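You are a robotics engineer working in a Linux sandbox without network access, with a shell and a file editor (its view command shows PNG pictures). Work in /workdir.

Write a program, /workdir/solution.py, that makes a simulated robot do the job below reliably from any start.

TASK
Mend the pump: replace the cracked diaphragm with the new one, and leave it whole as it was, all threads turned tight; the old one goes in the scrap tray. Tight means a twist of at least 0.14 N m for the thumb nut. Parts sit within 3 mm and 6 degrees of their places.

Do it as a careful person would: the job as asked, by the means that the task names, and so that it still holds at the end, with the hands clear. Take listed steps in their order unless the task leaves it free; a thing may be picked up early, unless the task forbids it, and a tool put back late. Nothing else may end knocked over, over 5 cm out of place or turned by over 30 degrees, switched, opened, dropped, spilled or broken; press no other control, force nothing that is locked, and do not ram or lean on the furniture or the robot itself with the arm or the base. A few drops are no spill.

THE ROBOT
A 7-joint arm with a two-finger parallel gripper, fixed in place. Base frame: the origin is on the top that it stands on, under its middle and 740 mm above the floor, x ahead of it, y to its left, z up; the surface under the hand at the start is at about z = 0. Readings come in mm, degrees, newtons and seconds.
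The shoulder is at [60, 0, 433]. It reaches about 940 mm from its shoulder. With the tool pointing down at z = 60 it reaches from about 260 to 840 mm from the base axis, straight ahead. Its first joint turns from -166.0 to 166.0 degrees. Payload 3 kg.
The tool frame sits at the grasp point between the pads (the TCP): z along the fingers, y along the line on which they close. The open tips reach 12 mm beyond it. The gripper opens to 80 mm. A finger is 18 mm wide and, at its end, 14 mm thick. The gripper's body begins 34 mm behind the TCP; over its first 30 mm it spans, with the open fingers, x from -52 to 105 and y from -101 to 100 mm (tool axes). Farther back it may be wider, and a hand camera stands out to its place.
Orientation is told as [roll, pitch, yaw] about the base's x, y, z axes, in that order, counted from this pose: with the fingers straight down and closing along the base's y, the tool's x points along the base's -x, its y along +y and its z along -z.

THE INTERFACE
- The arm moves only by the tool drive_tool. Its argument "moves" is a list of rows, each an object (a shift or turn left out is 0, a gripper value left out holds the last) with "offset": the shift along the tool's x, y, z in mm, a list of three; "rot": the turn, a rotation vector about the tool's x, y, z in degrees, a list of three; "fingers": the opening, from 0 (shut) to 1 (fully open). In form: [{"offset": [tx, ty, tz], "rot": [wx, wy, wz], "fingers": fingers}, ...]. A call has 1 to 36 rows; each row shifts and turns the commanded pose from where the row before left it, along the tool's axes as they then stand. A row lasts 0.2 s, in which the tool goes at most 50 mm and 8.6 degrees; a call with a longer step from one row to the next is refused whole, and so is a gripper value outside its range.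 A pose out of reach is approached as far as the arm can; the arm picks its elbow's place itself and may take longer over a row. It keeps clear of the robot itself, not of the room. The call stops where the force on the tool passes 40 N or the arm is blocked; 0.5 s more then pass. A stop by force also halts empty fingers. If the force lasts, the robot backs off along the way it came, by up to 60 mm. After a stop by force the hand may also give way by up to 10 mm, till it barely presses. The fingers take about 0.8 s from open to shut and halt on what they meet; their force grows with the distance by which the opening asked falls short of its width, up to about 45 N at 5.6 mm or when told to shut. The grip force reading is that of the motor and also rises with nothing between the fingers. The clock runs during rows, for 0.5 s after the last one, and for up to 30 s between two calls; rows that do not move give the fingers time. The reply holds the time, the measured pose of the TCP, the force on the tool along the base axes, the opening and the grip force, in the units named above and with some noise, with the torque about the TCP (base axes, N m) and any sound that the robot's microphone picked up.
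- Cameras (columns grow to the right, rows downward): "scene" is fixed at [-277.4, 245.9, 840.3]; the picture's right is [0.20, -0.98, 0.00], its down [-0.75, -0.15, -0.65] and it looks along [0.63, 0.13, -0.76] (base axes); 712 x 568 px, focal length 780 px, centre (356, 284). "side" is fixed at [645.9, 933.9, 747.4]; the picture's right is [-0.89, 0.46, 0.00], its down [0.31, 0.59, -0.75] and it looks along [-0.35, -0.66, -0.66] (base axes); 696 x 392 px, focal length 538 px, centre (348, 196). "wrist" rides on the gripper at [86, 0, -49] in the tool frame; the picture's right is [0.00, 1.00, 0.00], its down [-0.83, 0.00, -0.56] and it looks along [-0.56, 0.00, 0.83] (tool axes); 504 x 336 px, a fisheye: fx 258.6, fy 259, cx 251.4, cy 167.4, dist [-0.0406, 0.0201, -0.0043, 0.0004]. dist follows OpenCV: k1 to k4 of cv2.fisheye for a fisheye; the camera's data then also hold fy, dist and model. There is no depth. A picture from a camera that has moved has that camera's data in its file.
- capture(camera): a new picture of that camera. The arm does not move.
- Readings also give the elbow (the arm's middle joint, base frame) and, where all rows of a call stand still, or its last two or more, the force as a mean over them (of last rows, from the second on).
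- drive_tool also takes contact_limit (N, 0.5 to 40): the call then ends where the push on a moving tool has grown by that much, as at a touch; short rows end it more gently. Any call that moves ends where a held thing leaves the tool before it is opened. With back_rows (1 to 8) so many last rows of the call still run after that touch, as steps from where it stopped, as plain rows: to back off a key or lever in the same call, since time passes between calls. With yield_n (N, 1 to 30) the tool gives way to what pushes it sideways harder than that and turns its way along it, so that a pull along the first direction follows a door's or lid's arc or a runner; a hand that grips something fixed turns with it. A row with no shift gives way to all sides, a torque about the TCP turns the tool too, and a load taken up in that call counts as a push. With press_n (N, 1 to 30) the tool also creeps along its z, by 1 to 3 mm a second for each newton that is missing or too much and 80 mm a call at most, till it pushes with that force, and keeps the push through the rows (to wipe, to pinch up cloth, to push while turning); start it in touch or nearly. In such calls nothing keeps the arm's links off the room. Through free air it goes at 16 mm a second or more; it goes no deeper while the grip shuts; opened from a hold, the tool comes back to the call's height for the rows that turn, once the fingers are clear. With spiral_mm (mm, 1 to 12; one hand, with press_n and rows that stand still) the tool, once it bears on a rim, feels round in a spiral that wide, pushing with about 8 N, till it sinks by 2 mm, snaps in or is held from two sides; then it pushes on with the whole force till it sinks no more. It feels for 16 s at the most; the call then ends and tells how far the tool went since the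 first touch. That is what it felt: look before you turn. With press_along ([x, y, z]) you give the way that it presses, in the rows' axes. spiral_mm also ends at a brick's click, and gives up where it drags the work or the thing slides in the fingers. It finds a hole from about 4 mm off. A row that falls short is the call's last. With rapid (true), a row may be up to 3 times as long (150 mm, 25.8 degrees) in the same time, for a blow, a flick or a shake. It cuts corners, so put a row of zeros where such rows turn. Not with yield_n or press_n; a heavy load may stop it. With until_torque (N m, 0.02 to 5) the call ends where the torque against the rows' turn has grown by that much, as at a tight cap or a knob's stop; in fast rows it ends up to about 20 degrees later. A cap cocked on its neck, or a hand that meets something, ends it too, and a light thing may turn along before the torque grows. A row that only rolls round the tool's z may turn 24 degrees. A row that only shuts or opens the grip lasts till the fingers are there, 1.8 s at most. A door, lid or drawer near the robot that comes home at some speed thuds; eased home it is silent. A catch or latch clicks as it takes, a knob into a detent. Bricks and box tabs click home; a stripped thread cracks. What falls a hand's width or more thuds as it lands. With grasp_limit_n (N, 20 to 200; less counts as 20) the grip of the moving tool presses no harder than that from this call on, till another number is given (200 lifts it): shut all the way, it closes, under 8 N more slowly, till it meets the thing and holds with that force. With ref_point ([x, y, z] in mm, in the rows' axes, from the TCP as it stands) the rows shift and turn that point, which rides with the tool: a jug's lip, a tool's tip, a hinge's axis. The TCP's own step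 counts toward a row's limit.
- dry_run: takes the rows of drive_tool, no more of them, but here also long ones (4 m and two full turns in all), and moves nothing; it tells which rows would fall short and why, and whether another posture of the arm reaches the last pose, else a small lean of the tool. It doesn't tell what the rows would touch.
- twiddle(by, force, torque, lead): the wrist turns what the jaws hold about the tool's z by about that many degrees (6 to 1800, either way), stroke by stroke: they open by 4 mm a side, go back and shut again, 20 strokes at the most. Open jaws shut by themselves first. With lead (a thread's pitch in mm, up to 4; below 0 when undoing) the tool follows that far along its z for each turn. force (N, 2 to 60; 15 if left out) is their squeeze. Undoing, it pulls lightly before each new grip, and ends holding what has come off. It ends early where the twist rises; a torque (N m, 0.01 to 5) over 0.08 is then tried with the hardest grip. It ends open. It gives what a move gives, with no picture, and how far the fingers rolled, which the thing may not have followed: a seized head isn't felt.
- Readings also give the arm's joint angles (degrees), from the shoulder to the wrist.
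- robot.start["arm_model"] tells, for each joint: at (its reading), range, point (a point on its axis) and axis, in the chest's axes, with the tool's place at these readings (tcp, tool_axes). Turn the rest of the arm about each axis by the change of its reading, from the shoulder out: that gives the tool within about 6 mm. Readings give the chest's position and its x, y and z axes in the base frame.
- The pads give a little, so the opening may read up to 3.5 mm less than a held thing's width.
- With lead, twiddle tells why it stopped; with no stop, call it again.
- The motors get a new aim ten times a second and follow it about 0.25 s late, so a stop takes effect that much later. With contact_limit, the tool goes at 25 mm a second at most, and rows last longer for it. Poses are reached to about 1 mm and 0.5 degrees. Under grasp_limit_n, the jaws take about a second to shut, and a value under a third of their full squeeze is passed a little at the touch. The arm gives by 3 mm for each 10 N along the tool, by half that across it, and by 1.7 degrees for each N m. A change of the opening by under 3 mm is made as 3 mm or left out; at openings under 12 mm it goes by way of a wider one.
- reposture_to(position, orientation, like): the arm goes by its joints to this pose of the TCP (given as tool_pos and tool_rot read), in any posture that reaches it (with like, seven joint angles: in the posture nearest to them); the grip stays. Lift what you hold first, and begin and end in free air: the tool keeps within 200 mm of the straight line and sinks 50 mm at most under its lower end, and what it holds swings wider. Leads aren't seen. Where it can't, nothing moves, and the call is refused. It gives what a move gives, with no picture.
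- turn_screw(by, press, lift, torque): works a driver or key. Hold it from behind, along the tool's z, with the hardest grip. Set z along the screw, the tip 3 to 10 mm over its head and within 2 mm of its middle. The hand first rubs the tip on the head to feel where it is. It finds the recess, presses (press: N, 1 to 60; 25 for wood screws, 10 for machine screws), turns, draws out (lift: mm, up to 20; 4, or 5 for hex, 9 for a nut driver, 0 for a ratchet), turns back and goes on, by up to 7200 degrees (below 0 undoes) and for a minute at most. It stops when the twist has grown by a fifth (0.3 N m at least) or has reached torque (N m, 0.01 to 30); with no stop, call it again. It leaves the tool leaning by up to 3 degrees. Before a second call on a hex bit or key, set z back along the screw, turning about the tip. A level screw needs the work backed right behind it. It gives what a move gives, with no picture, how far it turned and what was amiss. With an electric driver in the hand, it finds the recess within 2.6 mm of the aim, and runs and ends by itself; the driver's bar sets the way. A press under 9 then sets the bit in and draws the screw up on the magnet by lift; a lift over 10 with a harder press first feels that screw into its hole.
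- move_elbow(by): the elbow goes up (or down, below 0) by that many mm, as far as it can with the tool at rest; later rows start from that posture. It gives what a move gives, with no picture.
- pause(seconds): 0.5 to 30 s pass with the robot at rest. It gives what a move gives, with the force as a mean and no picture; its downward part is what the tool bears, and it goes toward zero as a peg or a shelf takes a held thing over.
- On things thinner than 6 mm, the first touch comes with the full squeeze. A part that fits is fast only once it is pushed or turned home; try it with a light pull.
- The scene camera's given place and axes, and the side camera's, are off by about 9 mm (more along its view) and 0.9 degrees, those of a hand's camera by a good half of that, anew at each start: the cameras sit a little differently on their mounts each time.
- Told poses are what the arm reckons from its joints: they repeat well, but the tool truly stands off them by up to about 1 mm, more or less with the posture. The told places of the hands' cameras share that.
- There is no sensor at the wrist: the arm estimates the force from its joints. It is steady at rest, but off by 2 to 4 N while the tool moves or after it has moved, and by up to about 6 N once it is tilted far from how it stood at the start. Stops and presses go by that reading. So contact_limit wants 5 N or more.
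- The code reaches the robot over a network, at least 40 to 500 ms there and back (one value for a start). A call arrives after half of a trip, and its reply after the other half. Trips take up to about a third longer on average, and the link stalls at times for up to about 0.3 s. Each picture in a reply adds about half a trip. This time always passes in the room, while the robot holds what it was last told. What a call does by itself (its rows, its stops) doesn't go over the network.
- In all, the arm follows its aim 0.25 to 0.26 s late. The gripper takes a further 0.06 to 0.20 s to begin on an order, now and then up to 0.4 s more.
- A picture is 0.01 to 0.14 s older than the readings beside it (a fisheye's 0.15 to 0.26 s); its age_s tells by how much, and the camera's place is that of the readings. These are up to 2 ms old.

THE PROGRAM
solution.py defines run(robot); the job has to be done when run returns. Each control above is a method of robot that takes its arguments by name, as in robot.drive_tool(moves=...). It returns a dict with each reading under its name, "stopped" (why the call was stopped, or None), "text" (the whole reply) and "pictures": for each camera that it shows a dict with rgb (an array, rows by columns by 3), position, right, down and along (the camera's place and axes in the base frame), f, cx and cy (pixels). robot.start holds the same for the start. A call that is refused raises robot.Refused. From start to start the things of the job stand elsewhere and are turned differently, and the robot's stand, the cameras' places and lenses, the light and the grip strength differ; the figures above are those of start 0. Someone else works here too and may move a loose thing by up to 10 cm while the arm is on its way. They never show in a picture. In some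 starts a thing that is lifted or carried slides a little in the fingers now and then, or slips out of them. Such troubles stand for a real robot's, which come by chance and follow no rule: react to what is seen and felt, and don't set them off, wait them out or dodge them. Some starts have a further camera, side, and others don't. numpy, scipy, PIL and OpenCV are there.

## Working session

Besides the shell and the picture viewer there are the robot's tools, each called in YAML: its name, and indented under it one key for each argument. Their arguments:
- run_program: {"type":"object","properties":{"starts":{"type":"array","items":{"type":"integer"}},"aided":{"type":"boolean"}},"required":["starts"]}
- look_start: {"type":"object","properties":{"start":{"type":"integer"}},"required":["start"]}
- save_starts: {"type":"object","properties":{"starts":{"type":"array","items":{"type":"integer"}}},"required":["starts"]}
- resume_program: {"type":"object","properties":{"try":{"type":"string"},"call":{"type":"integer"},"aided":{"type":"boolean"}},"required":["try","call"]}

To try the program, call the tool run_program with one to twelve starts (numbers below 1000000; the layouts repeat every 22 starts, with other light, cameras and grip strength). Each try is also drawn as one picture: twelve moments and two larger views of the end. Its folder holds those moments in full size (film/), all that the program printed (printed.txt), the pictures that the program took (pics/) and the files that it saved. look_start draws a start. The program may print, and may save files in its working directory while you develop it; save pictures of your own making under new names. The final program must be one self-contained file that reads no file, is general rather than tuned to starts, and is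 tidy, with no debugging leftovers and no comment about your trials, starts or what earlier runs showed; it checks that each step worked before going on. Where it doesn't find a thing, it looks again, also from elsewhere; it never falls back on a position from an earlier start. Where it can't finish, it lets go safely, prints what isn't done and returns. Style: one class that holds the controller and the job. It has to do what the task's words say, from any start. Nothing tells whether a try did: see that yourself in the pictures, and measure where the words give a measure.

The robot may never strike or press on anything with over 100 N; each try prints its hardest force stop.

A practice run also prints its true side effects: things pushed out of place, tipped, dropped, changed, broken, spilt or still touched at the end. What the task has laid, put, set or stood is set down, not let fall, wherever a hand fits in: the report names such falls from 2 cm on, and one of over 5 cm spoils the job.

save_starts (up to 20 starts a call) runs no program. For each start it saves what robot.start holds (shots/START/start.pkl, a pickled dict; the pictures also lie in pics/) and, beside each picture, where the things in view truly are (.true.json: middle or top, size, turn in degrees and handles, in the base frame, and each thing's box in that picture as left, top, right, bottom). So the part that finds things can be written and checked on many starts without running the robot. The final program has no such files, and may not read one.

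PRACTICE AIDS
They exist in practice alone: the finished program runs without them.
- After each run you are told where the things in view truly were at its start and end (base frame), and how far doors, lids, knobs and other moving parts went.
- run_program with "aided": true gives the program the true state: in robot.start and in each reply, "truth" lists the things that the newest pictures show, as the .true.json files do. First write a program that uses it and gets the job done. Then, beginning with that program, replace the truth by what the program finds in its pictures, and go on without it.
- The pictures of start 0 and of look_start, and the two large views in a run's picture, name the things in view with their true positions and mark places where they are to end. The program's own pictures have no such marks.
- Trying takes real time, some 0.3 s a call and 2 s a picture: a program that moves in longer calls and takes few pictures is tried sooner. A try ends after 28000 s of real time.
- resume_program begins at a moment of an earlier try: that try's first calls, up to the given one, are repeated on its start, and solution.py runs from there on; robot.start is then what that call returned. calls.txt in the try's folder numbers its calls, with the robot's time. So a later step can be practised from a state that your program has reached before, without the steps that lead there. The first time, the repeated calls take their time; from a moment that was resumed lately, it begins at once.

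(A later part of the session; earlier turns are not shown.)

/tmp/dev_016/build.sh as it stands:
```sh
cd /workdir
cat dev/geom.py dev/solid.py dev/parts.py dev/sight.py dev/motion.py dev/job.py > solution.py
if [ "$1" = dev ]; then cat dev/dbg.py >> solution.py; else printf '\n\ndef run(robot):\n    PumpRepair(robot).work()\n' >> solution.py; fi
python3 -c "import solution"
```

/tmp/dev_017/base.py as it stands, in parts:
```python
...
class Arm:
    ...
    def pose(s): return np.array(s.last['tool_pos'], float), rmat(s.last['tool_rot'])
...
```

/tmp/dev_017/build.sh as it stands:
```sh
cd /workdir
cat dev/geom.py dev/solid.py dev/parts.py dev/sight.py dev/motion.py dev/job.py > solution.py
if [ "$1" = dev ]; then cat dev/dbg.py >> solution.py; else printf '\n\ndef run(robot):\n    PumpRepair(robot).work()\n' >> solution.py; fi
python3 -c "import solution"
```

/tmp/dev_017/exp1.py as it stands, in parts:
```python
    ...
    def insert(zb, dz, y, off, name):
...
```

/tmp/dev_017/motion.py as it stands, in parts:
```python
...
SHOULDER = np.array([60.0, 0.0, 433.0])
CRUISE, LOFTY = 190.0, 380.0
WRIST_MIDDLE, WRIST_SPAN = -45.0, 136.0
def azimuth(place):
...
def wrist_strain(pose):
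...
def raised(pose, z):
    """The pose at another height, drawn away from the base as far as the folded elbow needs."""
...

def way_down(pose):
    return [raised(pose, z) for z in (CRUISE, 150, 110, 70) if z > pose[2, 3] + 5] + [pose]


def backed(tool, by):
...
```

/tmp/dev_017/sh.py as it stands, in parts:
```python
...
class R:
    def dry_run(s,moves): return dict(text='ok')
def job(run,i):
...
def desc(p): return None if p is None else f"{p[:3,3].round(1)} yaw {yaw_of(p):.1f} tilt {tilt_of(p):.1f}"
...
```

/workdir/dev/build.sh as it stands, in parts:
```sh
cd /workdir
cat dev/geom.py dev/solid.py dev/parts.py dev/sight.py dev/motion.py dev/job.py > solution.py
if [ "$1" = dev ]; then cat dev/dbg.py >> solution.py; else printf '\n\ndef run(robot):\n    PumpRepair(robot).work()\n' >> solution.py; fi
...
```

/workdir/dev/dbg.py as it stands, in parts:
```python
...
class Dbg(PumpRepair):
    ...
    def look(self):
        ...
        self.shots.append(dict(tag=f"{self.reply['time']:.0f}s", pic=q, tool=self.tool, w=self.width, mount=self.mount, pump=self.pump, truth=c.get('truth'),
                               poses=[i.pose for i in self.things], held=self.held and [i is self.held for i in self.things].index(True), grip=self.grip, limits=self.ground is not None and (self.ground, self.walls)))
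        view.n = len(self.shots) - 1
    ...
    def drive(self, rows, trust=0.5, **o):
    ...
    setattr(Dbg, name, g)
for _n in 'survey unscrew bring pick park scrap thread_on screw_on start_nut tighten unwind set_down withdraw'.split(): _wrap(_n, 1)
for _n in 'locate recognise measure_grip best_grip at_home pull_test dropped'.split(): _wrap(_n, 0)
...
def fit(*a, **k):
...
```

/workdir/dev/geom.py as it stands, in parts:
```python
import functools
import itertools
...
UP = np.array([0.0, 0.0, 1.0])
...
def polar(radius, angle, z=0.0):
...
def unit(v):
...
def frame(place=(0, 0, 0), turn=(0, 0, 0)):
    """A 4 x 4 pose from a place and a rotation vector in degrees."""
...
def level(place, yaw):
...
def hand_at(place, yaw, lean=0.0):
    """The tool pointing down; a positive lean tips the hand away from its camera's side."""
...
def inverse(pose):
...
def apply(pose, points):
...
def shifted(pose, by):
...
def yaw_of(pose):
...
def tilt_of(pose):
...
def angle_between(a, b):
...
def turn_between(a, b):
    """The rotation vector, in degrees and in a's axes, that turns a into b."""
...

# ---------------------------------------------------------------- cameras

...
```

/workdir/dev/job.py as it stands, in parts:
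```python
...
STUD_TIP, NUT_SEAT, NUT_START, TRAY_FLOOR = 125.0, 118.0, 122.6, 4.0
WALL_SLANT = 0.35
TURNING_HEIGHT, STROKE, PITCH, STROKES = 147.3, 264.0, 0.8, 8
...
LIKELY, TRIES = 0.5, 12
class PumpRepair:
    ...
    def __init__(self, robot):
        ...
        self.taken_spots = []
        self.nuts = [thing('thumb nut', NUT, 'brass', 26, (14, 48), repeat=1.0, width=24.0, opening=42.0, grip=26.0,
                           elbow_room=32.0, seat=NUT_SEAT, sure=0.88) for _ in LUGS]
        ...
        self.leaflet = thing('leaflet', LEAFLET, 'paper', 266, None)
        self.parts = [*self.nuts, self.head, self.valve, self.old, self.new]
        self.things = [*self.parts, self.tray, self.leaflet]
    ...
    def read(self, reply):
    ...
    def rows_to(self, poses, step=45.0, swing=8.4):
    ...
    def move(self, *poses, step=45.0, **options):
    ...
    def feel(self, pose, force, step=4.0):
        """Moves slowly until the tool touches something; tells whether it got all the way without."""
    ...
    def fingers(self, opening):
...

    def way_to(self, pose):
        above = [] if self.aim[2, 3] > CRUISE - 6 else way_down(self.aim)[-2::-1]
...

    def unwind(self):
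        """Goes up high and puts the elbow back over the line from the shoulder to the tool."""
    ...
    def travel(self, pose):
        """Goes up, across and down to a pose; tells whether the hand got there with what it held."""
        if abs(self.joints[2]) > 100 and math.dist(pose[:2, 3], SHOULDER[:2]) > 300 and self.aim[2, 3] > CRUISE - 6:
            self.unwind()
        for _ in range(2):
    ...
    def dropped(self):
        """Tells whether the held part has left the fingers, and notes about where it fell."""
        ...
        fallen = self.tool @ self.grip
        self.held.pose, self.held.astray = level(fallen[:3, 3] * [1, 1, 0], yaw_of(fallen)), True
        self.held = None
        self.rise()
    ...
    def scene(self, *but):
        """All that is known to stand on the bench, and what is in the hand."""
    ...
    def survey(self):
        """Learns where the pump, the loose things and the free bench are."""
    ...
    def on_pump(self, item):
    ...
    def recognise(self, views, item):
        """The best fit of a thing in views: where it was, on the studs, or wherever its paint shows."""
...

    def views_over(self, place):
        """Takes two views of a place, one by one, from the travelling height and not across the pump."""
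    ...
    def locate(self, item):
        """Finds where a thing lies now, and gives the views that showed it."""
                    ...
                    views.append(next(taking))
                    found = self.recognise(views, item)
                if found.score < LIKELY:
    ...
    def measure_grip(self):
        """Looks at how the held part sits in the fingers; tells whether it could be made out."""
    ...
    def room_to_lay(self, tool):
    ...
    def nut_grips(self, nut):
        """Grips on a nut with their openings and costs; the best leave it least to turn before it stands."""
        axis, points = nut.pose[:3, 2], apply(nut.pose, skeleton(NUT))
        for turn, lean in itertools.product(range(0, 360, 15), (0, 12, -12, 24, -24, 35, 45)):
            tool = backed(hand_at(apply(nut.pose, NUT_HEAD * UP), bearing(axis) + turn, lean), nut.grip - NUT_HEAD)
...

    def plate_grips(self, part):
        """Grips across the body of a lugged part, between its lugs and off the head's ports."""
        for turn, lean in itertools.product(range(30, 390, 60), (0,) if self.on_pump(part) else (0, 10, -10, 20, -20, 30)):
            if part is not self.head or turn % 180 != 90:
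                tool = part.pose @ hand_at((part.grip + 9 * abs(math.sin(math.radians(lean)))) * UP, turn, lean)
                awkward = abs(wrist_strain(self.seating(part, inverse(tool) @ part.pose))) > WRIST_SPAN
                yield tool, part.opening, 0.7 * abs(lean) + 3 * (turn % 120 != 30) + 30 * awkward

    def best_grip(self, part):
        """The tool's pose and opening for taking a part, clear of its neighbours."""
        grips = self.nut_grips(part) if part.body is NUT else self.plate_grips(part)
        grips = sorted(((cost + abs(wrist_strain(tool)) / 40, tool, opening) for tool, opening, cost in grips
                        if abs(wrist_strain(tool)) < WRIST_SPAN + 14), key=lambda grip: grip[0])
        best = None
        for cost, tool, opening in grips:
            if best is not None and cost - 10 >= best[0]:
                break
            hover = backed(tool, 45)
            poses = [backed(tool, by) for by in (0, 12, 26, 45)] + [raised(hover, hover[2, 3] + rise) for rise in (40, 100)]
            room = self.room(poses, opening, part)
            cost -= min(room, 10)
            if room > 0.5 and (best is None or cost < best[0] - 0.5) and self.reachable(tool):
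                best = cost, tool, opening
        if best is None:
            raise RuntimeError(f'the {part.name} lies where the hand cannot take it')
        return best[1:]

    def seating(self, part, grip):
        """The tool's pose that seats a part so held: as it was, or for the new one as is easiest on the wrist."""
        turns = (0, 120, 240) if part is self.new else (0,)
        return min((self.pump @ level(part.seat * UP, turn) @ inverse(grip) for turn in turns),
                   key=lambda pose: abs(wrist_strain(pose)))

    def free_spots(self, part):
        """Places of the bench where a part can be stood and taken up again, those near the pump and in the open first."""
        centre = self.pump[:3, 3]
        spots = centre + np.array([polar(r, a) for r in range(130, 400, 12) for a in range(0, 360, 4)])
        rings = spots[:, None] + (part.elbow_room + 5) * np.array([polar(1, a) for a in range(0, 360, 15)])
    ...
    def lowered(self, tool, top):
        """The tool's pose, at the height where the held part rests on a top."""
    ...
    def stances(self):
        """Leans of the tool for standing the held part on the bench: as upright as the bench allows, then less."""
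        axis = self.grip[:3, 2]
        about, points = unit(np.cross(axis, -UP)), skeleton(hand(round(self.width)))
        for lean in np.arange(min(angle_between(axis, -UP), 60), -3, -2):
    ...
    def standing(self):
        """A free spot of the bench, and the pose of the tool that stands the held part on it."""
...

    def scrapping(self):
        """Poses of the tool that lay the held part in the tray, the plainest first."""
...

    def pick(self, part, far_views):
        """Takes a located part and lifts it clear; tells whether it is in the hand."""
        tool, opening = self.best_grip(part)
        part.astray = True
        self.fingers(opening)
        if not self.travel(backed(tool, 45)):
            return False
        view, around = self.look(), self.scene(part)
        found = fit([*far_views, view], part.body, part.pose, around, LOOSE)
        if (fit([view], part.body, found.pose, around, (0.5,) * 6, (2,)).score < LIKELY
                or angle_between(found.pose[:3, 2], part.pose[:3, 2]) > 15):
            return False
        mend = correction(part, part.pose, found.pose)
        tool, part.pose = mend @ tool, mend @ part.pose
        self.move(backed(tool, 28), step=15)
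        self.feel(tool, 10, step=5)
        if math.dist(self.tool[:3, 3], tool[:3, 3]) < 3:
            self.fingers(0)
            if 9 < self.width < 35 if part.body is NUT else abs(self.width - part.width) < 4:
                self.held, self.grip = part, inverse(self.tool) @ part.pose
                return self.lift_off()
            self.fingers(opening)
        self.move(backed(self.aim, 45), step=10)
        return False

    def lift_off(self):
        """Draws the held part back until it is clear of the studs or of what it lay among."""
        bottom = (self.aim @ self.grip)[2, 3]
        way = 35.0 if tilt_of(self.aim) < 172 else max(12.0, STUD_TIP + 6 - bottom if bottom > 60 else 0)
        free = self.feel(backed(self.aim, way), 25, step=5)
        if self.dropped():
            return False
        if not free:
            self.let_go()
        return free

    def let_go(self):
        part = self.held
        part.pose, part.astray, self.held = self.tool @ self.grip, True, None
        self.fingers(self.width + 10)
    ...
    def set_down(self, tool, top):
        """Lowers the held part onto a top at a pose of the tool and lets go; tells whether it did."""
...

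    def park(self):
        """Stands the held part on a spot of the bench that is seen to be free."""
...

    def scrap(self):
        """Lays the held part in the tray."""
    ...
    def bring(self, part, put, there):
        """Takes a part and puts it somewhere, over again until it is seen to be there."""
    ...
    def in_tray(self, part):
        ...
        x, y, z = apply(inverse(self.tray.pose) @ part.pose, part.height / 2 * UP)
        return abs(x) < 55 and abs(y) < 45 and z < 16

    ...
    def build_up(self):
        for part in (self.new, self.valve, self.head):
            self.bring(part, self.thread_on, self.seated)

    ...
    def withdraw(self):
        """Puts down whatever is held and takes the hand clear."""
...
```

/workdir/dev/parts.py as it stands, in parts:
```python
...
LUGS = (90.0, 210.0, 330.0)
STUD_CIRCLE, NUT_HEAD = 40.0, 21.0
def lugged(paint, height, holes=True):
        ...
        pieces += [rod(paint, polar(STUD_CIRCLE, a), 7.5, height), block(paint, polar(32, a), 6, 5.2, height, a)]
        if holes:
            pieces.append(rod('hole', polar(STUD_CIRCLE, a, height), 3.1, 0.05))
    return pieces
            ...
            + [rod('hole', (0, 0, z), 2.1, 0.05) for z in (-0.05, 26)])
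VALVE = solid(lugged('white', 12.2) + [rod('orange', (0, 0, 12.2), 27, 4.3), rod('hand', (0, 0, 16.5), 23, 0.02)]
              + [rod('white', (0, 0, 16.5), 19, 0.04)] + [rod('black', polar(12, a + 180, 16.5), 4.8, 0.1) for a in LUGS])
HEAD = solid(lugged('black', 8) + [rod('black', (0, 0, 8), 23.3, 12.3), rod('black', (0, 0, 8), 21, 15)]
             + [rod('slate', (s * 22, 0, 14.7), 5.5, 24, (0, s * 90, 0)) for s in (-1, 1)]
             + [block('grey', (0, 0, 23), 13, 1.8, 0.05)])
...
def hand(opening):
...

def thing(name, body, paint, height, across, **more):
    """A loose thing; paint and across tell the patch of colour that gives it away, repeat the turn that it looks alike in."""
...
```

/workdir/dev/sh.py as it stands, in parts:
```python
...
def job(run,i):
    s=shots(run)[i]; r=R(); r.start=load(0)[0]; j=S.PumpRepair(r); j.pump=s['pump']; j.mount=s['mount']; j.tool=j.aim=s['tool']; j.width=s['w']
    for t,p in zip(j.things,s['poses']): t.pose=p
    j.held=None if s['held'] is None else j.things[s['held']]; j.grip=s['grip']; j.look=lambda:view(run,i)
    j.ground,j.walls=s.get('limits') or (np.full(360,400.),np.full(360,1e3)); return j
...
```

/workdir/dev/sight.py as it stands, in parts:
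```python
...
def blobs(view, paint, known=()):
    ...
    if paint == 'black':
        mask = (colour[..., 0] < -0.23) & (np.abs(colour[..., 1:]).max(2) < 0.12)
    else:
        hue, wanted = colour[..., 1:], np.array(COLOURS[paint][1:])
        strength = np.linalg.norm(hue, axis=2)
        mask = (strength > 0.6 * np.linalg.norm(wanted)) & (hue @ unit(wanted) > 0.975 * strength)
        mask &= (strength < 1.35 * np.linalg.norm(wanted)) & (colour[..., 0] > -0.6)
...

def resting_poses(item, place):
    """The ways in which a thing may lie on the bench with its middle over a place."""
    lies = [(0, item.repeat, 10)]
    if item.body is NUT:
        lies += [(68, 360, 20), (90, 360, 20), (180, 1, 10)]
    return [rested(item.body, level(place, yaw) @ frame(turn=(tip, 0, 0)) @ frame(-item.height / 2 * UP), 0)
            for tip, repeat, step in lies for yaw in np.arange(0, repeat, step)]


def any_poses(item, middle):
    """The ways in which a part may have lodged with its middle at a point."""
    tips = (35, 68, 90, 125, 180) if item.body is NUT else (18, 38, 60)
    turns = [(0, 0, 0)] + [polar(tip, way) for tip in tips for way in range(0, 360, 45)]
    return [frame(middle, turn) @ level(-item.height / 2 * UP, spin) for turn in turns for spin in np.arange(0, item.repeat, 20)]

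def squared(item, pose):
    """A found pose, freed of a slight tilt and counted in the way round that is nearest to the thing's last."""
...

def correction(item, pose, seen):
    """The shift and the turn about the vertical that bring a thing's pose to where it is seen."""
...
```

View /workdir/v/m.png

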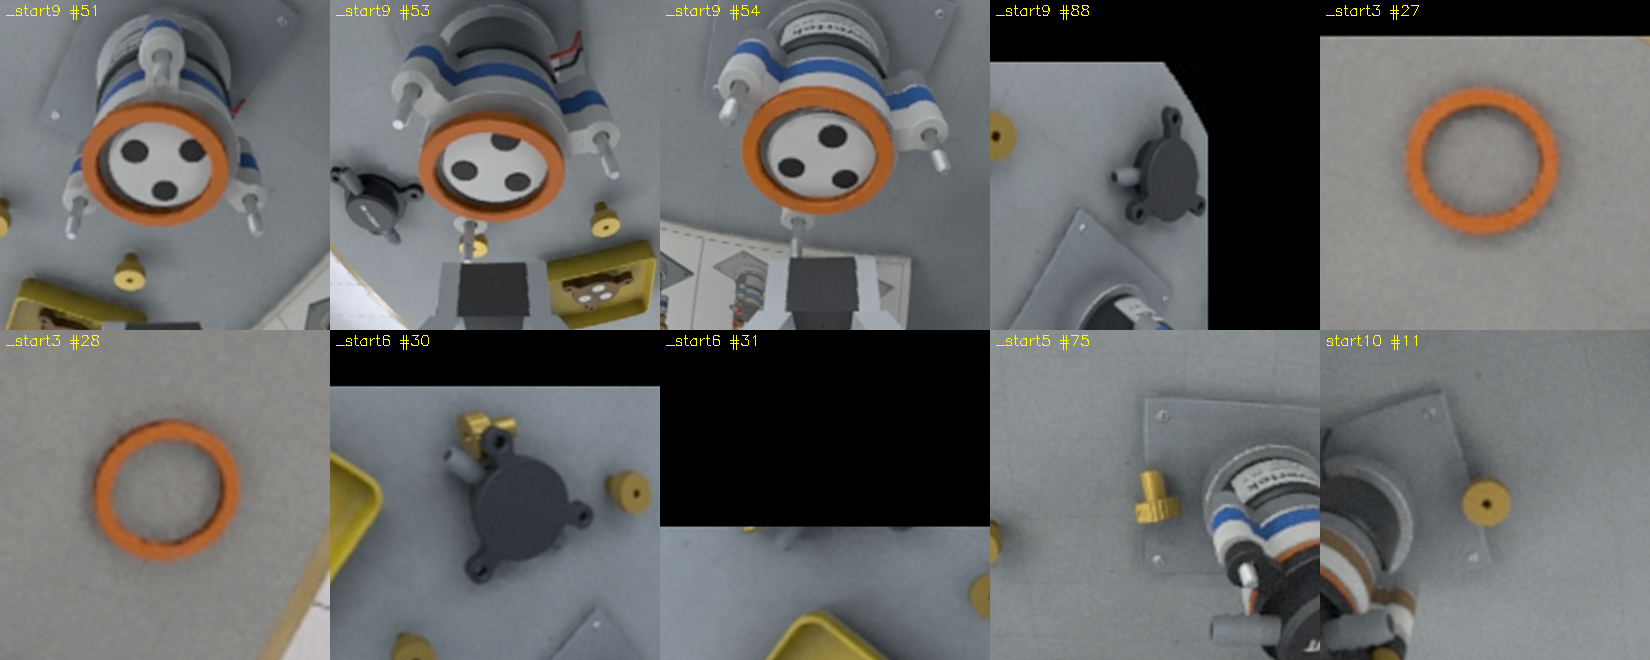

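```bash
cd /workdir; cat > /tmp/ed.py <<'E'
def sub(f,a,b):
    f='/workdir/dev/'+f; s=open(f).read(); assert s.count(a)==1,(f,a[:60],s.count(a)); open(f,'w').write(s.replace(a,b))
def between(f,a,b,new):
    f='/workdir/dev/'+f; s=open(f).read(); assert s.count(a)==1,(f,a,s.count(a)); i=s.index(a); k=s.index(b,i) if b else len(s); open(f,'w').write(s[:i]+new+s[k:])
E
python3 - <<'E'
import sys; sys.path.insert(0,'/tmp')
from ed import *
sub('parts.py',"""        if holes:
            pieces.append(rod('hole', polar(STUD_CIRCLE, a, height), 3.1, 0.05))""","""        if holes:
            pieces += [rod('hole', polar(STUD_CIRCLE, a, z), 3.1, 0.05) for z in (-0.05, height)]""")
between('parts.py',"VALVE = solid(","HEAD = solid(","""RING = solid([rod('orange', (0, 0, 0), 27, 4.6), rod('hand', (0, 0, 4.6), 23, 0.02)])
BARE_VALVE = solid(lugged('white', 12.2) + [rod('white', (0, 0, 12.2), 19, 4.45)]
                   + [rod('black', polar(12, a + 180, 16.65), 4.8, 0.05) for a in LUGS])
VALVE = joined([(BARE_VALVE, frame()), (RING, frame(12 * UP))])
""")
between('parts.py',"def thing(",None,'''@dataclasses.dataclass(eq=False)
class Thing:
    """Something loose on the bench, and what is known of where it is."""
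    name: str
    body: Record
    paint: str                      # the patch of colour that gives it away
    across: tuple                   # the least and the most width of that patch
    height: float
    seat: float = None              # the height of its underside in the whole pump
    repeat: float = 120.0           # the turn after which it looks the same
    lies: tuple = (0, 180)          # the tilts at which it comes to rest on a top
    lodges: tuple = (18, 38, 60, 142, 162)  # further tilts, on or against other things
    sure: float = 0.72              # the score of a fit that needs no second look
    width: float = 56.0
    grip: float = 14.2              # the height of the TCP over its underside
    squeeze: float = 0.0            # the opening that is asked for to hold it
    elbow_room: float = 57.0
    pose: np.ndarray = None
    astray: bool = False            # its pose is no more than a guess
    fell: bool = False              # it has left the hand without being set down
    shunned: list = dataclasses.field(default_factory=list)  # grips that have failed


''')
sub('geom.py',"import functools","import dataclasses\nimport functools")
sub('sight.py',"""        mask = (colour[..., 0] < -0.23) & (np.abs(colour[..., 1:]).max(2) < 0.12)
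""","""        mask = (colour[..., 0] < -0.23) & (np.abs(colour[..., 1:]).max(2) < 0.12)
    elif paint == 'white':
        bright = np.clip(128 + 250 * colour[..., 0], 0, 255).astype(np.uint8)
        mask = (bright > cv2.medianBlur(bright, 121) + 19.0) & (np.abs(colour[..., 1:]).max(2) < 0.12)
""")
between('sight.py',"def resting_poses(","def squared(",'''def resting_poses(item, place):
    """The ways in which a thing may lie on the bench with its middle over a place."""
    return [rested(item.body, level(place, yaw) @ frame(turn=(tip, 0, 0)) @ frame(-item.height / 2 * UP), 0)
            for tip in item.lies for yaw in (range(0, 360, 20) if tip % 180 else np.arange(0, item.repeat, 10))]


def any_poses(item, middle):
    """The ways in which a part may have lodged with its middle at a point."""
    turns = [(tip, 0, 0) for tip in {0, 180} & {*item.lies}] + [polar(tip, way) for tip in item.lodges for way in range(0, 360, 45)]
    return [frame(middle, turn) @ level(-item.height / 2 * UP, spin) for turn in turns for spin in np.arange(0, item.repeat, 24)]


''')
between('job.py',"        self.nuts = [thing(","        self.parts = ","""        self.nuts = [Thing('thumb nut', NUT, 'brass', (14, 48), 26, NUT_SEAT, repeat=1, lies=(0, 68, 90, 180),
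                           lodges=(35, 68, 90, 125, 155), sure=0.88, width=24, grip=26, elbow_room=32) for _ in LUGS]
        self.head = Thing('pump head', HEAD, 'black', (35, 95), 23, 109, repeat=360, grip=13.5)
        self.ring = Thing('seal ring', RING, 'orange', (18, 60), 4.6, 104, repeat=1, lies=(0,), lodges=(18, 38, 60),
                          width=54, grip=13.2, squeeze=51.5, elbow_room=45)
        self.valve = Thing('valve plate', VALVE, 'white', (22, 80), 16.5, 92)
        self.old = Thing('cracked diaphragm', OLD, 'brown', (35, 90), 12, 80)
        self.new = Thing('new diaphragm', NEW, 'blue', (35, 90), 12, 80)
        self.tray = Thing('scrap tray', TRAY, 'yellow', (70, 230), 28, repeat=180, lies=(0,))
        self.leaflet = Thing('leaflet', LEAFLET, 'paper', (300, 500), 266)
""")
sub('job.py',"self.head, self.valve, self.old, self.new]","self.head, self.valve, self.old, self.new, self.ring]")
between('job.py',"    def way_to(","    def unwind(",'''    def ceiling(self, *poses):
        """The height at which the hand crosses the bench; a held part goes no higher than the pump makes it."""
        if self.held is None:
            return CRUISE
        points = np.concatenate([skeleton(hand(round(self.width))), apply(self.grip, skeleton(self.held.body))])
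        tops = [apply(part.pose, skeleton(part.body))[:, 2].max() for part in self.parts if part is not self.held and self.on_pump(part)]
        return max([STUD_TIP + 4, *tops]) + 8 - min((points @ pose[2, :3]).min() for pose in poses)

    def way_to(self, pose):
        top = self.ceiling(self.aim, pose)
        return way_down(self.aim, top)[-2::-1] + way_down(pose, top)

    def reachable(self, pose, *further):
        rows = self.rows_to([*self.way_to(pose), *further], 150, 40)
        return 'fall short' not in self.robot.dry_run(moves=rows)['text']

    def rise(self):
        way = way_down(self.aim, self.ceiling(self.aim))[-2::-1]
        if way:
            self.move(*way)

''')
sub('motion.py',"""def way_down(pose):
    return [raised(pose, z) for z in (CRUISE, 150, 110, 70) if z > pose[2, 3] + 5] + [pose]""",
"""def way_down(pose, top):
    return [raised(pose, z) for z in np.arange(top, max(60, pose[2, 3] + 4), -40)] + [pose]""")
sub('job.py',"""        if abs(self.joints[2]) > 100 and math.dist(pose[:2, 3], SHOULDER[:2]) > 300 and self.aim[2, 3] > CRUISE - 6:
            self.unwind()""","""        if (self.held is None and abs(self.joints[2]) > 100 and self.aim[2, 3] > CRUISE - 6
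                and math.dist(pose[:2, 3], SHOULDER[:2]) > 300):
            self.unwind()""")
sub('job.py',"""        self.held.pose, self.held.astray = level(fallen[:3, 3] * [1, 1, 0], yaw_of(fallen)), True
        self.held = None""","""        self.held.pose = level(fallen[:3, 3] * [1, 1, 0], yaw_of(fallen))
        self.held.astray = self.held.fell = True
        self.held = None""")
sub('job.py',"""    def views_over(self, place):""",'''    def recognise_valve(self, views):
        """The best fit of the valve plate, which may have lost its ring."""
        fits = []
        for self.valve.body in (VALVE, BARE_VALVE):
            fits.append(self.recognise(views, self.valve))
        if fits[0].score >= fits[1].score - 0.03 and self.ring.pose is None:
            self.valve.body = VALVE
        return fits[self.valve.body is BARE_VALVE]

    def views_over(self, place):''')
sub('job.py',"                    found = self.recognise(views, item)","                    found = self.recognise_valve(views) if item is self.valve else self.recognise(views, item)")
sub('job.py',"(0, 12, -12, 24, -24, 35, 45)):","(0, 12, -12, 24, -24, -29, 35, 45, 52)):")
between('job.py',"    def plate_grips(","    def seating(",'''    def plate_grips(self, part):
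        """Grips across the body of a flat part, between its lugs and off the head's ports."""
        face = face_up(part)
        height = part.grip if face is part.pose else max(part.grip, part.height)
        for turn, lean in itertools.product(range(30, 390, 60), (0,) if self.on_pump(part) else (0, 10, -10, 20, -20, 30)):
            if part is not self.head or turn % 180 != 90:
                tool = face @ hand_at((height + 9 * abs(math.sin(math.radians(lean)))) * UP, turn, lean)
                awkward = face is part.pose and abs(wrist_strain(self.seating(part, inverse(tool) @ face))) > WRIST_SPAN
                yield tool, part.width + 14, 0.7 * abs(lean) + 3 * (turn % 120 != 30) + 30 * awkward

    def lug_grips(self, part):
        """Grips on a lug of a part that lies upside down, with the camera away from its body."""
        for lug, lean in itertools.product(LUGS[:1] if part is self.head else LUGS, (-14, -7, 0)):
            depth = 10 if part is self.head else 10.5 - 9 * math.sin(math.radians(-lean))
            pivot = polar(STUD_CIRCLE, 180 - lug, part.height - depth + 4)
            yield backed(face_up(part) @ hand_at(pivot, -lug, lean), 8), 27, lean / 2 - 60

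    def best_grip(self, part):
        """The tool's pose and opening for taking a part, clear of its neighbours; None if there is no way."""
        grips = list(self.nut_grips(part) if part.body is NUT else self.plate_grips(part))
        if part in (self.head, self.valve, self.new) and tilt_of(part.pose) > 150 and not self.on_pump(part):
            grips += self.lug_grips(part)
        grips = sorted(((cost + abs(wrist_strain(tool)) / 40 + 45 * sum(alike(tool, other) for other in part.shunned), tool, opening)
                        for tool, opening, cost in grips if abs(wrist_strain(tool)) < WRIST_SPAN + 14), key=lambda grip: grip[0])
        best = None
        for cost, tool, opening in grips:
            if best is not None and cost - 10 >= best[0]:
                break
            hover = backed(tool, 45)
            poses = [backed(tool, by) for by in (0, 12, 26, 45)] + [raised(hover, hover[2, 3] + rise) for rise in (40, 100)]
            room = self.room(poses, opening, part)
            cost -= min(room, 10)
            if room > 0.5 and (best is None or cost < best[0] - 0.5) and self.reachable(tool):
                best = cost, tool, opening
        return best and best[1:]

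''')
sub('sight.py',"def correction(",'''def face_up(item):
    """The thing's pose, or if it lies upside down the frame that has its z out of the other face."""
    return item.pose if tilt_of(item.pose) < 90 else item.pose @ frame(item.height * UP, (0, 180, 0))


def correction(''')
sub('geom.py',"""# ---------------------------------------------------------------- cameras""",'''def alike(a, b):
    return math.dist(a[:3, 3], b[:3, 3]) < 15 and np.linalg.norm(turn_between(a, b)) < 17


# ---------------------------------------------------------------- cameras''')
sub('job.py',"""        axis = self.grip[:3, 2]
        about,""","""        axis = self.grip[:3, 2] * (1 if self.held.body is NUT or self.grip[2, 2] < 0 else -1)
        about,""")
sub('job.py',"""    def scrapping(self):""",'''    def swivel(self, tool):
        """From a pose at which a part, held by a lug, stands on edge: the poses that lay it over on its underside."""
        pivot = apply(inverse(self.grip), 8 * UP)
        part, poses = tool @ self.grip, []
        about, steps = tool[:3, 1], int((tilt_of(part) - 10) / 6)
        for step in range(1, steps + 1):
            points = apply(part, skeleton(self.held.body))
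            foot = points[points[:, 2].argmin()]
            part = rested(self.held.body, frame(foot, 6 * about) @ frame(-foot) @ part, 0)
            turned = frame(turn=-ON_EDGE * step / steps * about) @ tool
            poses.append(shifted(turned, apply(part, pivot) - apply(turned, 8 * UP) - 1.5 * UP))
        return poses, part

    def tipping(self):
        """A free spot of the bench and the pose of the tool that stands the held part on edge there."""
        for spot in self.free_spots(self.held)[:240:3]:
            for turn in (0, 30, -30, 60, -60, 90, -90, 120, -120, 150, -150, 180):
                tool = hand_at(spot, azimuth(spot) + 180 + turn, ON_EDGE)
                tool = self.lowered(shifted(tool, -28 * unit(np.cross(tool[:3, 1], UP))), 0)
                poses = self.swivel(tool)[0]
                if (abs(wrist_strain(tool)) < WRIST_SPAN and self.room_to_lay(tool) > 5 and self.room(poses[::3], 25) > 0
                        and self.reachable(tool, *poses[::4])):
                    return spot, tool
        raise RuntimeError(f'there is no room to turn the {self.held.name} over')

    def scrapping(self):''')
sub('job.py',"WALL_SLANT = 0.35","WALL_SLANT, ON_EDGE = 0.35, 72.0")
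between('job.py',"    def pick(","    def lift_off(",'''    def pick(self, part, far_views):
        """Takes a located part and lifts it clear; tells whether it is in the hand."""
        grip = self.best_grip(part)
        if grip is None:
            raise RuntimeError(f'the {part.name} lies where the hand cannot take it')
        tool, opening = grip
        part.astray = True
        part.shunned.append(tool)
        self.fingers(opening)
        if not self.travel(backed(tool, 45)):
            return False
        view, around = self.look(), self.scene(part)
        found = fit([*far_views, view], part.body, part.pose, around, LOOSE)
        if (fit([view], part.body, found.pose, around, (0.5,) * 6, (2,)).score < LIKELY
                or angle_between(found.pose[:3, 2], part.pose[:3, 2]) > 15):
            return False
        mend = correction(part, part.pose, found.pose)
        tool, part.pose = mend @ tool, mend @ part.pose
        self.move(backed(tool, 28), step=15)
        self.feel(tool, 10, step=5)
        if math.dist(self.tool[:3, 3], tool[:3, 3]) < 3:
            self.fingers(part.squeeze)
            if max(9, opening - 25) < self.width < opening - 4:
                self.held, self.grip = part, inverse(self.tool) @ part.pose
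                return self.lift_off()
            self.fingers(opening)
        self.move(backed(self.aim, 45), step=10)
        return False

''')
sub('job.py',"""        if not free:
            self.let_go()
        return free""","""        if free:
            self.held.shunned.clear()
        else:
            self.let_go()
        return free""")
sub('job.py',"""        part.pose, part.astray, self.held = self.tool @ self.grip, True, None""","""        part.pose, part.astray, part.fell, self.held = self.tool @ self.grip, True, False, None""")
between('job.py',"    def park(","    def scrap(",'''    def turn_over(self, tool):
        """Stands the held part on edge and lays it over, so that its lug swivels between the fingers."""
        if not self.travel(shifted(tool, 14 * UP)):
            return
        self.feel(shifted(tool, -6 * UP), 6, step=3)
        if self.dropped():
            return
        part, (poses, laid) = self.held, self.swivel(self.lowered(tool, 0))
        self.drive([{'fingers': 0}], trust=0.0, grasp_limit_n=20)
        self.drive(self.rows_to(poses, 4, 4), trust=0.0, contact_limit=25)
        self.let_go()
        self.drive([{}], grasp_limit_n=200)
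        part.pose = level(laid[:3, 3] * [1, 1, 0], yaw_of(laid))

    def park(self):
        """Stands the held part on a spot of the bench that is seen to be free; one held by a lug is turned over."""
        self.measure_grip()
        while self.held is not None:
            part, by_lug = self.held, self.held.body is not NUT and self.width < 20
            spot, tool = self.tipping() if by_lug else self.standing()
            over = hand_at(spot, yaw_of(tool)) if by_lug else tool
            if self.travel(raised(over, max(self.ceiling(over), 150))):
                disc = spot + np.array([polar(r * part.elbow_room, a) for r in (0.2, 0.45, 0.7, 0.9) for a in range(0, 360, 15)])
                colour, shown = bench_colours(self.look(), disc, self.scene())
                if np.sum(shown & ((colour[:, 0] < -0.3) | (np.abs(colour[:, 1:]).max(1) > 0.2))) < 3:
                    self.turn_over(tool) if by_lug else self.set_down(tool, 0)
            if self.held is not None:
                self.taken_spots.append((spot, 25.0))

''')
sub('job.py',"""        return abs(x) < 55 and abs(y) < 45 and z < 16""","""        return abs(x) < 55 and abs(y) < 45 and z < 16 and not (part.fell and self.best_grip(part))""")
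sub('job.py',"""        for part in (self.new, self.valve, self.head):
            self.bring(part, self.thread_on, self.seated)""","""        for part in (self.new, self.valve, self.ring, self.head):
            if part is self.ring:
                self.valve.body, part.pose = BARE_VALVE, shifted(self.pump, part.seat * UP)
            self.bring(part, self.thread_on, self.seated)""")
sub('dbg.py',"for _n in 'survey","for _n in 'turn_over survey")
sub('dbg.py',"[i is self.held for i in self.things].index(True), grip","[i is self.held for i in self.things].index(True), names=[i.name for i in self.things], bare=self.valve.body is BARE_VALVE, grip")
sub('sh.py',"    for t,p in zip(j.things,s['poses']): t.pose=p\n","""    for t,p in zip(j.things if 'names' in s else [t for t in j.things if t is not j.ring],s['poses']): t.pose=p
    if s.get('bare'): j.valve.body=BARE_VALVE
""")
E
sed -i 's/^CLUMSY = .*/CLUMSY = 0.0/' dev/dbg.py; sh dev/build.sh dev
```

```text
(no output)
```

```bash
cd /workdir; python3 - <<'E'
import sys; sys.path.insert(0,'/tmp')
from ed import *
sub('job.py',"""            for turn in (0, 30, -30, 60, -60, 90, -90, 120, -120, 150, -150, 180):
                tool = hand_at(spot, azimuth(spot) + 180 + turn, ON_EDGE)""","""            for strain in (0, 30, -30, 60, -60, 90, -90, 120, -120):
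                tool = hand_at(spot, easy_yaw(spot) + strain, ON_EDGE)""")
sub('job.py',"""                if (abs(wrist_strain(tool)) < WRIST_SPAN and self.room_to_lay(tool) > 5 and self.room(poses[::3], 25) > 0
                        and self.reachable(tool, *poses[::4])):""","""                if self.room_to_lay(tool) > 5 and self.room(poses[::3], 25) > 0 and self.reachable(tool, *poses[::4]):""")
sub('job.py',"""        part, (poses, laid) = self.held, self.swivel(self.lowered(tool, 0))
        self.drive([{'fingers': 0}], trust=0.0, grasp_limit_n=20)
        self.drive(self.rows_to(poses, 4, 4), trust=0.0, contact_limit=25)""","""        part, (poses, laid) = self.held, self.swivel(tool)
        poses = [shifted(pose, (self.tool[2, 3] - tool[2, 3]) * UP) for pose in poses]
        self.drive([{'fingers': 0}], trust=0.0, grasp_limit_n=20)
        self.drive(self.rows_to(poses, 4, 4), trust=0.0, contact_limit=25)""")
E
cat > dev/expA.py <<'E'

def _work(self):
    self.survey(); p = self.new
    views = self.locate(p)
    p.pose = p.pose @ frame(12 * UP, (0, 180, 0))
    for k in range(3):
        if self.pick(p, views): self.park()
        views = self.locate(p)
        if tilt_of(p.pose) < 90 and k: break
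        if tilt_of(p.pose) < 90: p.pose = p.pose @ frame(12 * UP, (0, 180, 0))
    self.withdraw()
Dbg.work = _work
E
sh dev/build.sh dev; cat dev/expA.py >> solution.py
python3 - <<'E'
import sys,time; sys.path.insert(0,'/workdir/dev')
from sh import *
for run in ('018_start4','018_start7','018_start9'):
    j=job(run,7); p=j.new; p.pose=p.pose@frame(12*UP,(0,180,0))
    t,o=j.best_grip(p); print(desc(t),o, j.room([t],o,p)); j.held=p; j.grip=inverse(t)@p.pose; j.width=15; j.aim=t
    t0=time.time(); s,tool=j.tipping(); poses,laid=j.swivel(tool); print(s,desc(tool),tilt_of(tool@j.grip),desc(poses[-1]),desc(laid),len(poses),time.time()-t0, j.ceiling(tool))
E
```

```text
[271.6 -22.9  15.4] yaw 82.2 tilt 166.0 27 4.618817094895945
[458.72 325.92   0.  ] [455.9 298.1  71.2] yaw 84.3 tilt 108.0 94.0 [462.7 365.8  22.6] yaw 84.3 tilt 180.0 [458.9 327.4   4.9] yaw -246.1 tilt 10.0 14 0.10340213775634766 223.28644053939445
[543.7 460.6  15.4] yaw -190.5 tilt 166.0 27 4.618817094896022
[481.77 522.1    0.  ] [484.7 494.3  71.1] yaw -263.9 tilt 108.0 94.0 [477.5 561.9  22.6] yaw -263.9 tilt 180.0 [481.6 523.4   4.9] yaw -113.6 tilt 10.0 14 0.09827923774719238 223.17569280390188
[217.5 -76.1  15.4] yaw 9.1 tilt 166.0 27 4.618817094896009
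[652.48 -52.99   0.  ] [631.  -70.9  71.2] yaw 39.9 tilt 108.0 94.0 [683.2 -27.3  22.6] yaw 39.9 tilt 180.0 [653.6 -52.1   4.9] yaw -50.1 tilt 10.0 14 0.10015416145324707 223.2495085768191
```

run_program:
  starts: [4,7,9]
  aided: true

```text
start 4: the program ran to its end; ended at 127 s after 73 calls; force stops 0; side effects: none; picture: runs/019_start4/film.png
truly, at the start (base frame, mm): new diaphragm middle [271.0, 24.0, 6.0], turned 52.0 degrees; valve plate middle [301.0, 265.0, 100.0], turned 45.0 degrees; pump head middle [301.0, 265.0, 121.0], turned 45.0 degrees; thumb nut middle [279.0, 286.0, 131.0], turned 45.0 degrees; thumb nut middle [297.0, 220.0, 131.0], turned 45.0 degrees; thumb nut middle [346.0, 269.0, 131.0], turned 45.0 degrees; cracked diaphragm middle [301.0, 265.0, 86.0], turned 45.0 degrees; scrap top [484.0, 506.0, 4.0], turned 48.0 degrees; leaflet middle [175.0, 505.0, 133.0], turned 55.0 degrees
truly, at the end (base frame, mm): new diaphragm middle [460.0, 426.0, 6.0], turned 54.0 degrees; valve plate middle [301.0, 265.0, 100.0], turned 45.0 degrees; seal ring middle [308.0, 258.0, 107.0], turned 45.0 degrees; pump head middle [301.0, 265.0, 121.0], turned 45.0 degrees; thumb nut middle [279.0, 286.0, 131.0], turned 45.0 degrees; thumb nut middle [297.0, 220.0, 131.0], turned 45.0 degrees; thumb nut middle [346.0, 269.0, 131.0], turned 45.0 degrees; cracked diaphragm middle [301.0, 265.0, 86.0], turned 45.0 degrees; scrap top [488.0, 547.0, 4.0], turned 51.0 degrees; scrap tray middle [488.0, 547.0, 14.0], turned 51.0 degrees; leaflet middle [175.0, 505.0, 133.0], turned 55.0 degrees

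start 7: the program ran to its end; ended at 127 s after 66 calls; force stops 0; side effects: none; picture: runs/019_start7/film.png
truly, at the start (base frame, mm): new diaphragm middle [496.0, 461.0, 6.0], turned 139.0 degrees; valve plate middle [406.0, 371.0, 100.0], turned -135.0 degrees; seal ring middle [400.0, 378.0, 107.0], turned -135.0 degrees; pump head middle [406.0, 371.0, 121.0], turned -135.0 degrees; thumb nut middle [428.0, 350.0, 131.0], turned -135.0 degrees; thumb nut middle [410.0, 417.0, 131.0], turned -135.0 degrees; thumb nut middle [361.0, 368.0, 131.0], turned -135.0 degrees; cracked diaphragm middle [406.0, 371.0, 86.0], turned -135.0 degrees; scrap top [223.0, 131.0, 4.0], turned -132.0 degrees; leaflet middle [646.0, 217.0, 133.0], turned -118.0 degrees; scrap tray middle [223.0, 131.0, 14.0], turned -132.0 degrees
truly, at the end (base frame, mm): new diaphragm middle [477.0, 510.0, 6.0], turned 151.0 degrees; valve plate middle [406.0, 371.0, 100.0], turned -135.0 degrees; seal ring middle [400.0, 378.0, 107.0], turned -135.0 degrees; pump head middle [406.0, 371.0, 121.0], turned -135.0 degrees; thumb nut middle [428.0, 350.0, 131.0], turned -135.0 degrees; thumb nut middle [410.0, 417.0, 131.0], turned -135.0 degrees; thumb nut middle [361.0, 368.0, 131.0], turned -135.0 degrees; cracked diaphragm middle [406.0, 371.0, 86.0], turned -135.0 degrees; scrap top [223.0, 131.0, 4.0], turned -132.0 degrees; leaflet middle [646.0, 217.0, 133.0], turned -118.0 degrees

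start 9: the program ran to its end; ended at 113 s after 392 calls; force stops 0; side effects: dp diaphragm is still touched; picture: runs/019_start9/film.png
truly, at the start (base frame, mm): new diaphragm middle [263.0, -61.0, 6.0], turned -20.0 degrees; valve plate middle [500.0, 25.0, 100.0], turned 0.0 degrees; pump head middle [500.0, 25.0, 121.0], turned 0.0 degrees; thumb nut middle [500.0, 55.0, 131.0], turned 0.0 degrees; thumb nut middle [465.0, -5.0, 131.0], turned 0.0 degrees; thumb nut middle [535.0, -5.0, 131.0], turned 0.0 degrees; cracked diaphragm middle [500.0, 25.0, 86.0], turned 0.0 degrees; scrap top [800.0, 65.0, 4.0], turned 3.0 degrees; leaflet middle [551.0, 316.0, 133.0], turned 4.0 degrees
truly, at the end (base frame, mm): new diaphragm middle [268.0, -68.0, 39.0], turned -20.0 degrees; valve plate middle [500.0, 25.0, 100.0], turned 0.0 degrees; pump head middle [500.0, 25.0, 121.0], turned 0.0 degrees; thumb nut middle [500.0, 55.0, 131.0], turned 0.0 degrees; thumb nut middle [465.0, -5.0, 131.0], turned 0.0 degrees; thumb nut middle [535.0, -5.0, 131.0], turned 0.0 degrees; cracked diaphragm middle [500.0, 25.0, 86.0], turned 0.0 degrees; scrap top [800.0, 65.0, 4.0], turned 3.0 degrees
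, line 1251, in park
    spot, tool = self.tipping() if by_lug else self.standing()
                 ~~~~~~~~~~~~^^
  File "solution.py", line 1149, in tipping
    raise RuntimeError(f'there is no room to turn the {self.held.name} over')
RuntimeError: there is no room to turn the new diaphragm over
```

```bash
cd /workdir; for s in 4 7 9; do echo == $s; cut -c1-135 runs/019_start$s/log.txt | tail -n +3 | head -32; done
```

```text
== 4
21  recognise= #1 new 0.00 
21  recognise= #2 new 0.72(277.4,17.5,0.0 y51.7 t0.0) 
21  recognise= #0 scrap 0.71(484.7,511.4,-0.0 y47.9 t0.0) 
21  recognise= #1 scrap 0.75(486.1,508.9,0.0 y49.8 t0.0) 
21  recognise= #2 scrap 0.00 
21 survey=  (307.0,258.4,0.0 y45.0 t0.0) mount [ 0.7  3.7 -0.8]
27 locate= new #6 (277.4,19.2,0.0 y52.4 t0.0)
27 pick new #6
27  best_grip= new (271.9,-22.4,15.4 y82.4 t14.0v) 27 
42 park
42  measure_grip= True #8 (-41.4,0.2,0.2 y29.7 t6.3) w13.9
49  turn_over (455.8,298.1,70.3 y84.3 t108.0)
55   ! [456.6, 298.3, 70.3] 84 w 13.9 q -47 -45 row 7: F changed by 
73 recognise= #10#11 new 0.79(467.6,431.0,0.0 y54.5 t0.0) 
78 recognise= #12#13 new 0.78(467.4,430.6,0.0 y54.9 t0.0) 
78 locate= new #12#13 (467.4,430.6,0.0 y54.9 t0.0)
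78 pick new #12#13
78  best_grip= new (463.7,389.8,14.5 y84.9 t7.0v) 27 
91 park
91  measure_grip= True #15 (-43.9,1.0,8.0 y29.4 t5.3) w13.9
94  turn_over (455.8,298.1,74.6 y84.3 t108.0)
101   ! [457.0, 298.1, 70.7] 84 w 13.9 q -45 -44 row 7: F changed by 
118 recognise= #17#18 new 0.77(467.6,421.1,0.0 y53.5 t0.0) 
123 recognise= #19#20 new 0.78(467.6,420.7,0.0 y53.7 t0.0) 
123 locate= new #19#20 (467.6,420.7,0.0 y53.7 t0.0)
123 withdraw
== 7
22  recognise= #1 new 0.78(502.0,468.1,0.0 y19.6 t0.0) 
22  recognise= #2 new 0.00 
22  recognise= #0 scrap 0.88(218.7,130.0,0.0 y48.5 t0.0) 
22  recognise= #1 scrap 0.00 
22  recognise= #2 scrap 0.83(219.5,128.4,-0.0 y47.4 t0.0) 
22 survey=  (398.8,378.4,0.0 y-135.0 t0.0) mount [ 0.4  1.2 16.4]
33 locate= new #6 (502.0,469.0,0.0 y19.4 t0.0)
33 pick new #6
33  best_grip= new (543.3,461.3,15.4 y-190.6 t14.0v) 27 
46 park
46  measure_grip= True #8 (-41.1,0.3,14.7 y-208.8 t16.7) w14.0
52  turn_over (498.3,499.5,72.2 y-233.9 t108.0)
59   ! [498.5, 500.2, 70.0] 126 w 14.0 q -30 -50 row 7: F changed by 
77 recognise= #10#11 new 0.89(484.4,517.2,12.3 y-83.5 t0.0v) 
77 locate= new #10#11 (484.4,517.2,12.3 y-83.5 t0.0v)
77 pick new #10#11
77  best_grip= new (526.1,522.0,15.7 y-173.5 t14.0v) 27 
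94 park
94  measure_grip= True #13 (-44.8,-0.3,15.2 y-90.2 t13.4) w14.0
99  turn_over (498.3,499.5,76.6 y-233.9 t108.0)
123 recognise= #15#16 new 0.88(480.7,518.9,0.0 y31.1 t0.0) 
123 locate= new #15#16 (480.7,518.9,0.0 y31.1 t0.0)
123 withdraw
== 9
20  recognise= #1 new 0.00 
20  recognise= #2 new 0.74(259.4,-69.7,0.0 y-261.1 t0.0) 
20  recognise= #0 scrap 0.70(805.1,66.5,-0.0 y3.1 t0.0) 
20  recognise= #1 scrap 0.72(805.4,61.5,0.0 y3.1 t0.0) 
20  recognise= #2 scrap 0.00 
20 survey=  (501.1,14.5,0.0 y-0.0 t0.0) mount [ 1.2 -3.7  8.9]
27 locate= new #6 (260.5,-70.5,0.0 y-260.1 t0.0)
27 pick new #6
27  best_grip= new (287.4,-102.7,15.4 y-230.1 t14.0v) 27 
42 park
42  measure_grip= False #8 (-39.5,-0.1,14.3 y29.1 t14.3) w14.0
Traceback (most recent call last):
  File "solution.py", line 1600, in run
    try: job.work()
         ~~~~~~~~^^
  File "solution.py", line 1609, in _work
    if self.pick(p, views): self.park()
                            ~~~~~~~~~^^
  File "solution.py", line 1580, in g
    try: r = f(self, *a, **k)
             ~^^^^^^^^^^^^^^^
  File "solution.py", line 1251, in park
    spot, tool = self.tipping() if by_lug else self.standing()
                 ~~~~~~~~~~~~^^
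  File "solution.py", line 1149, in tipping
    raise RuntimeError(f'there is no room to turn the {self.held.name} over')
RuntimeError: there is no room to turn the new diaphragm over
```

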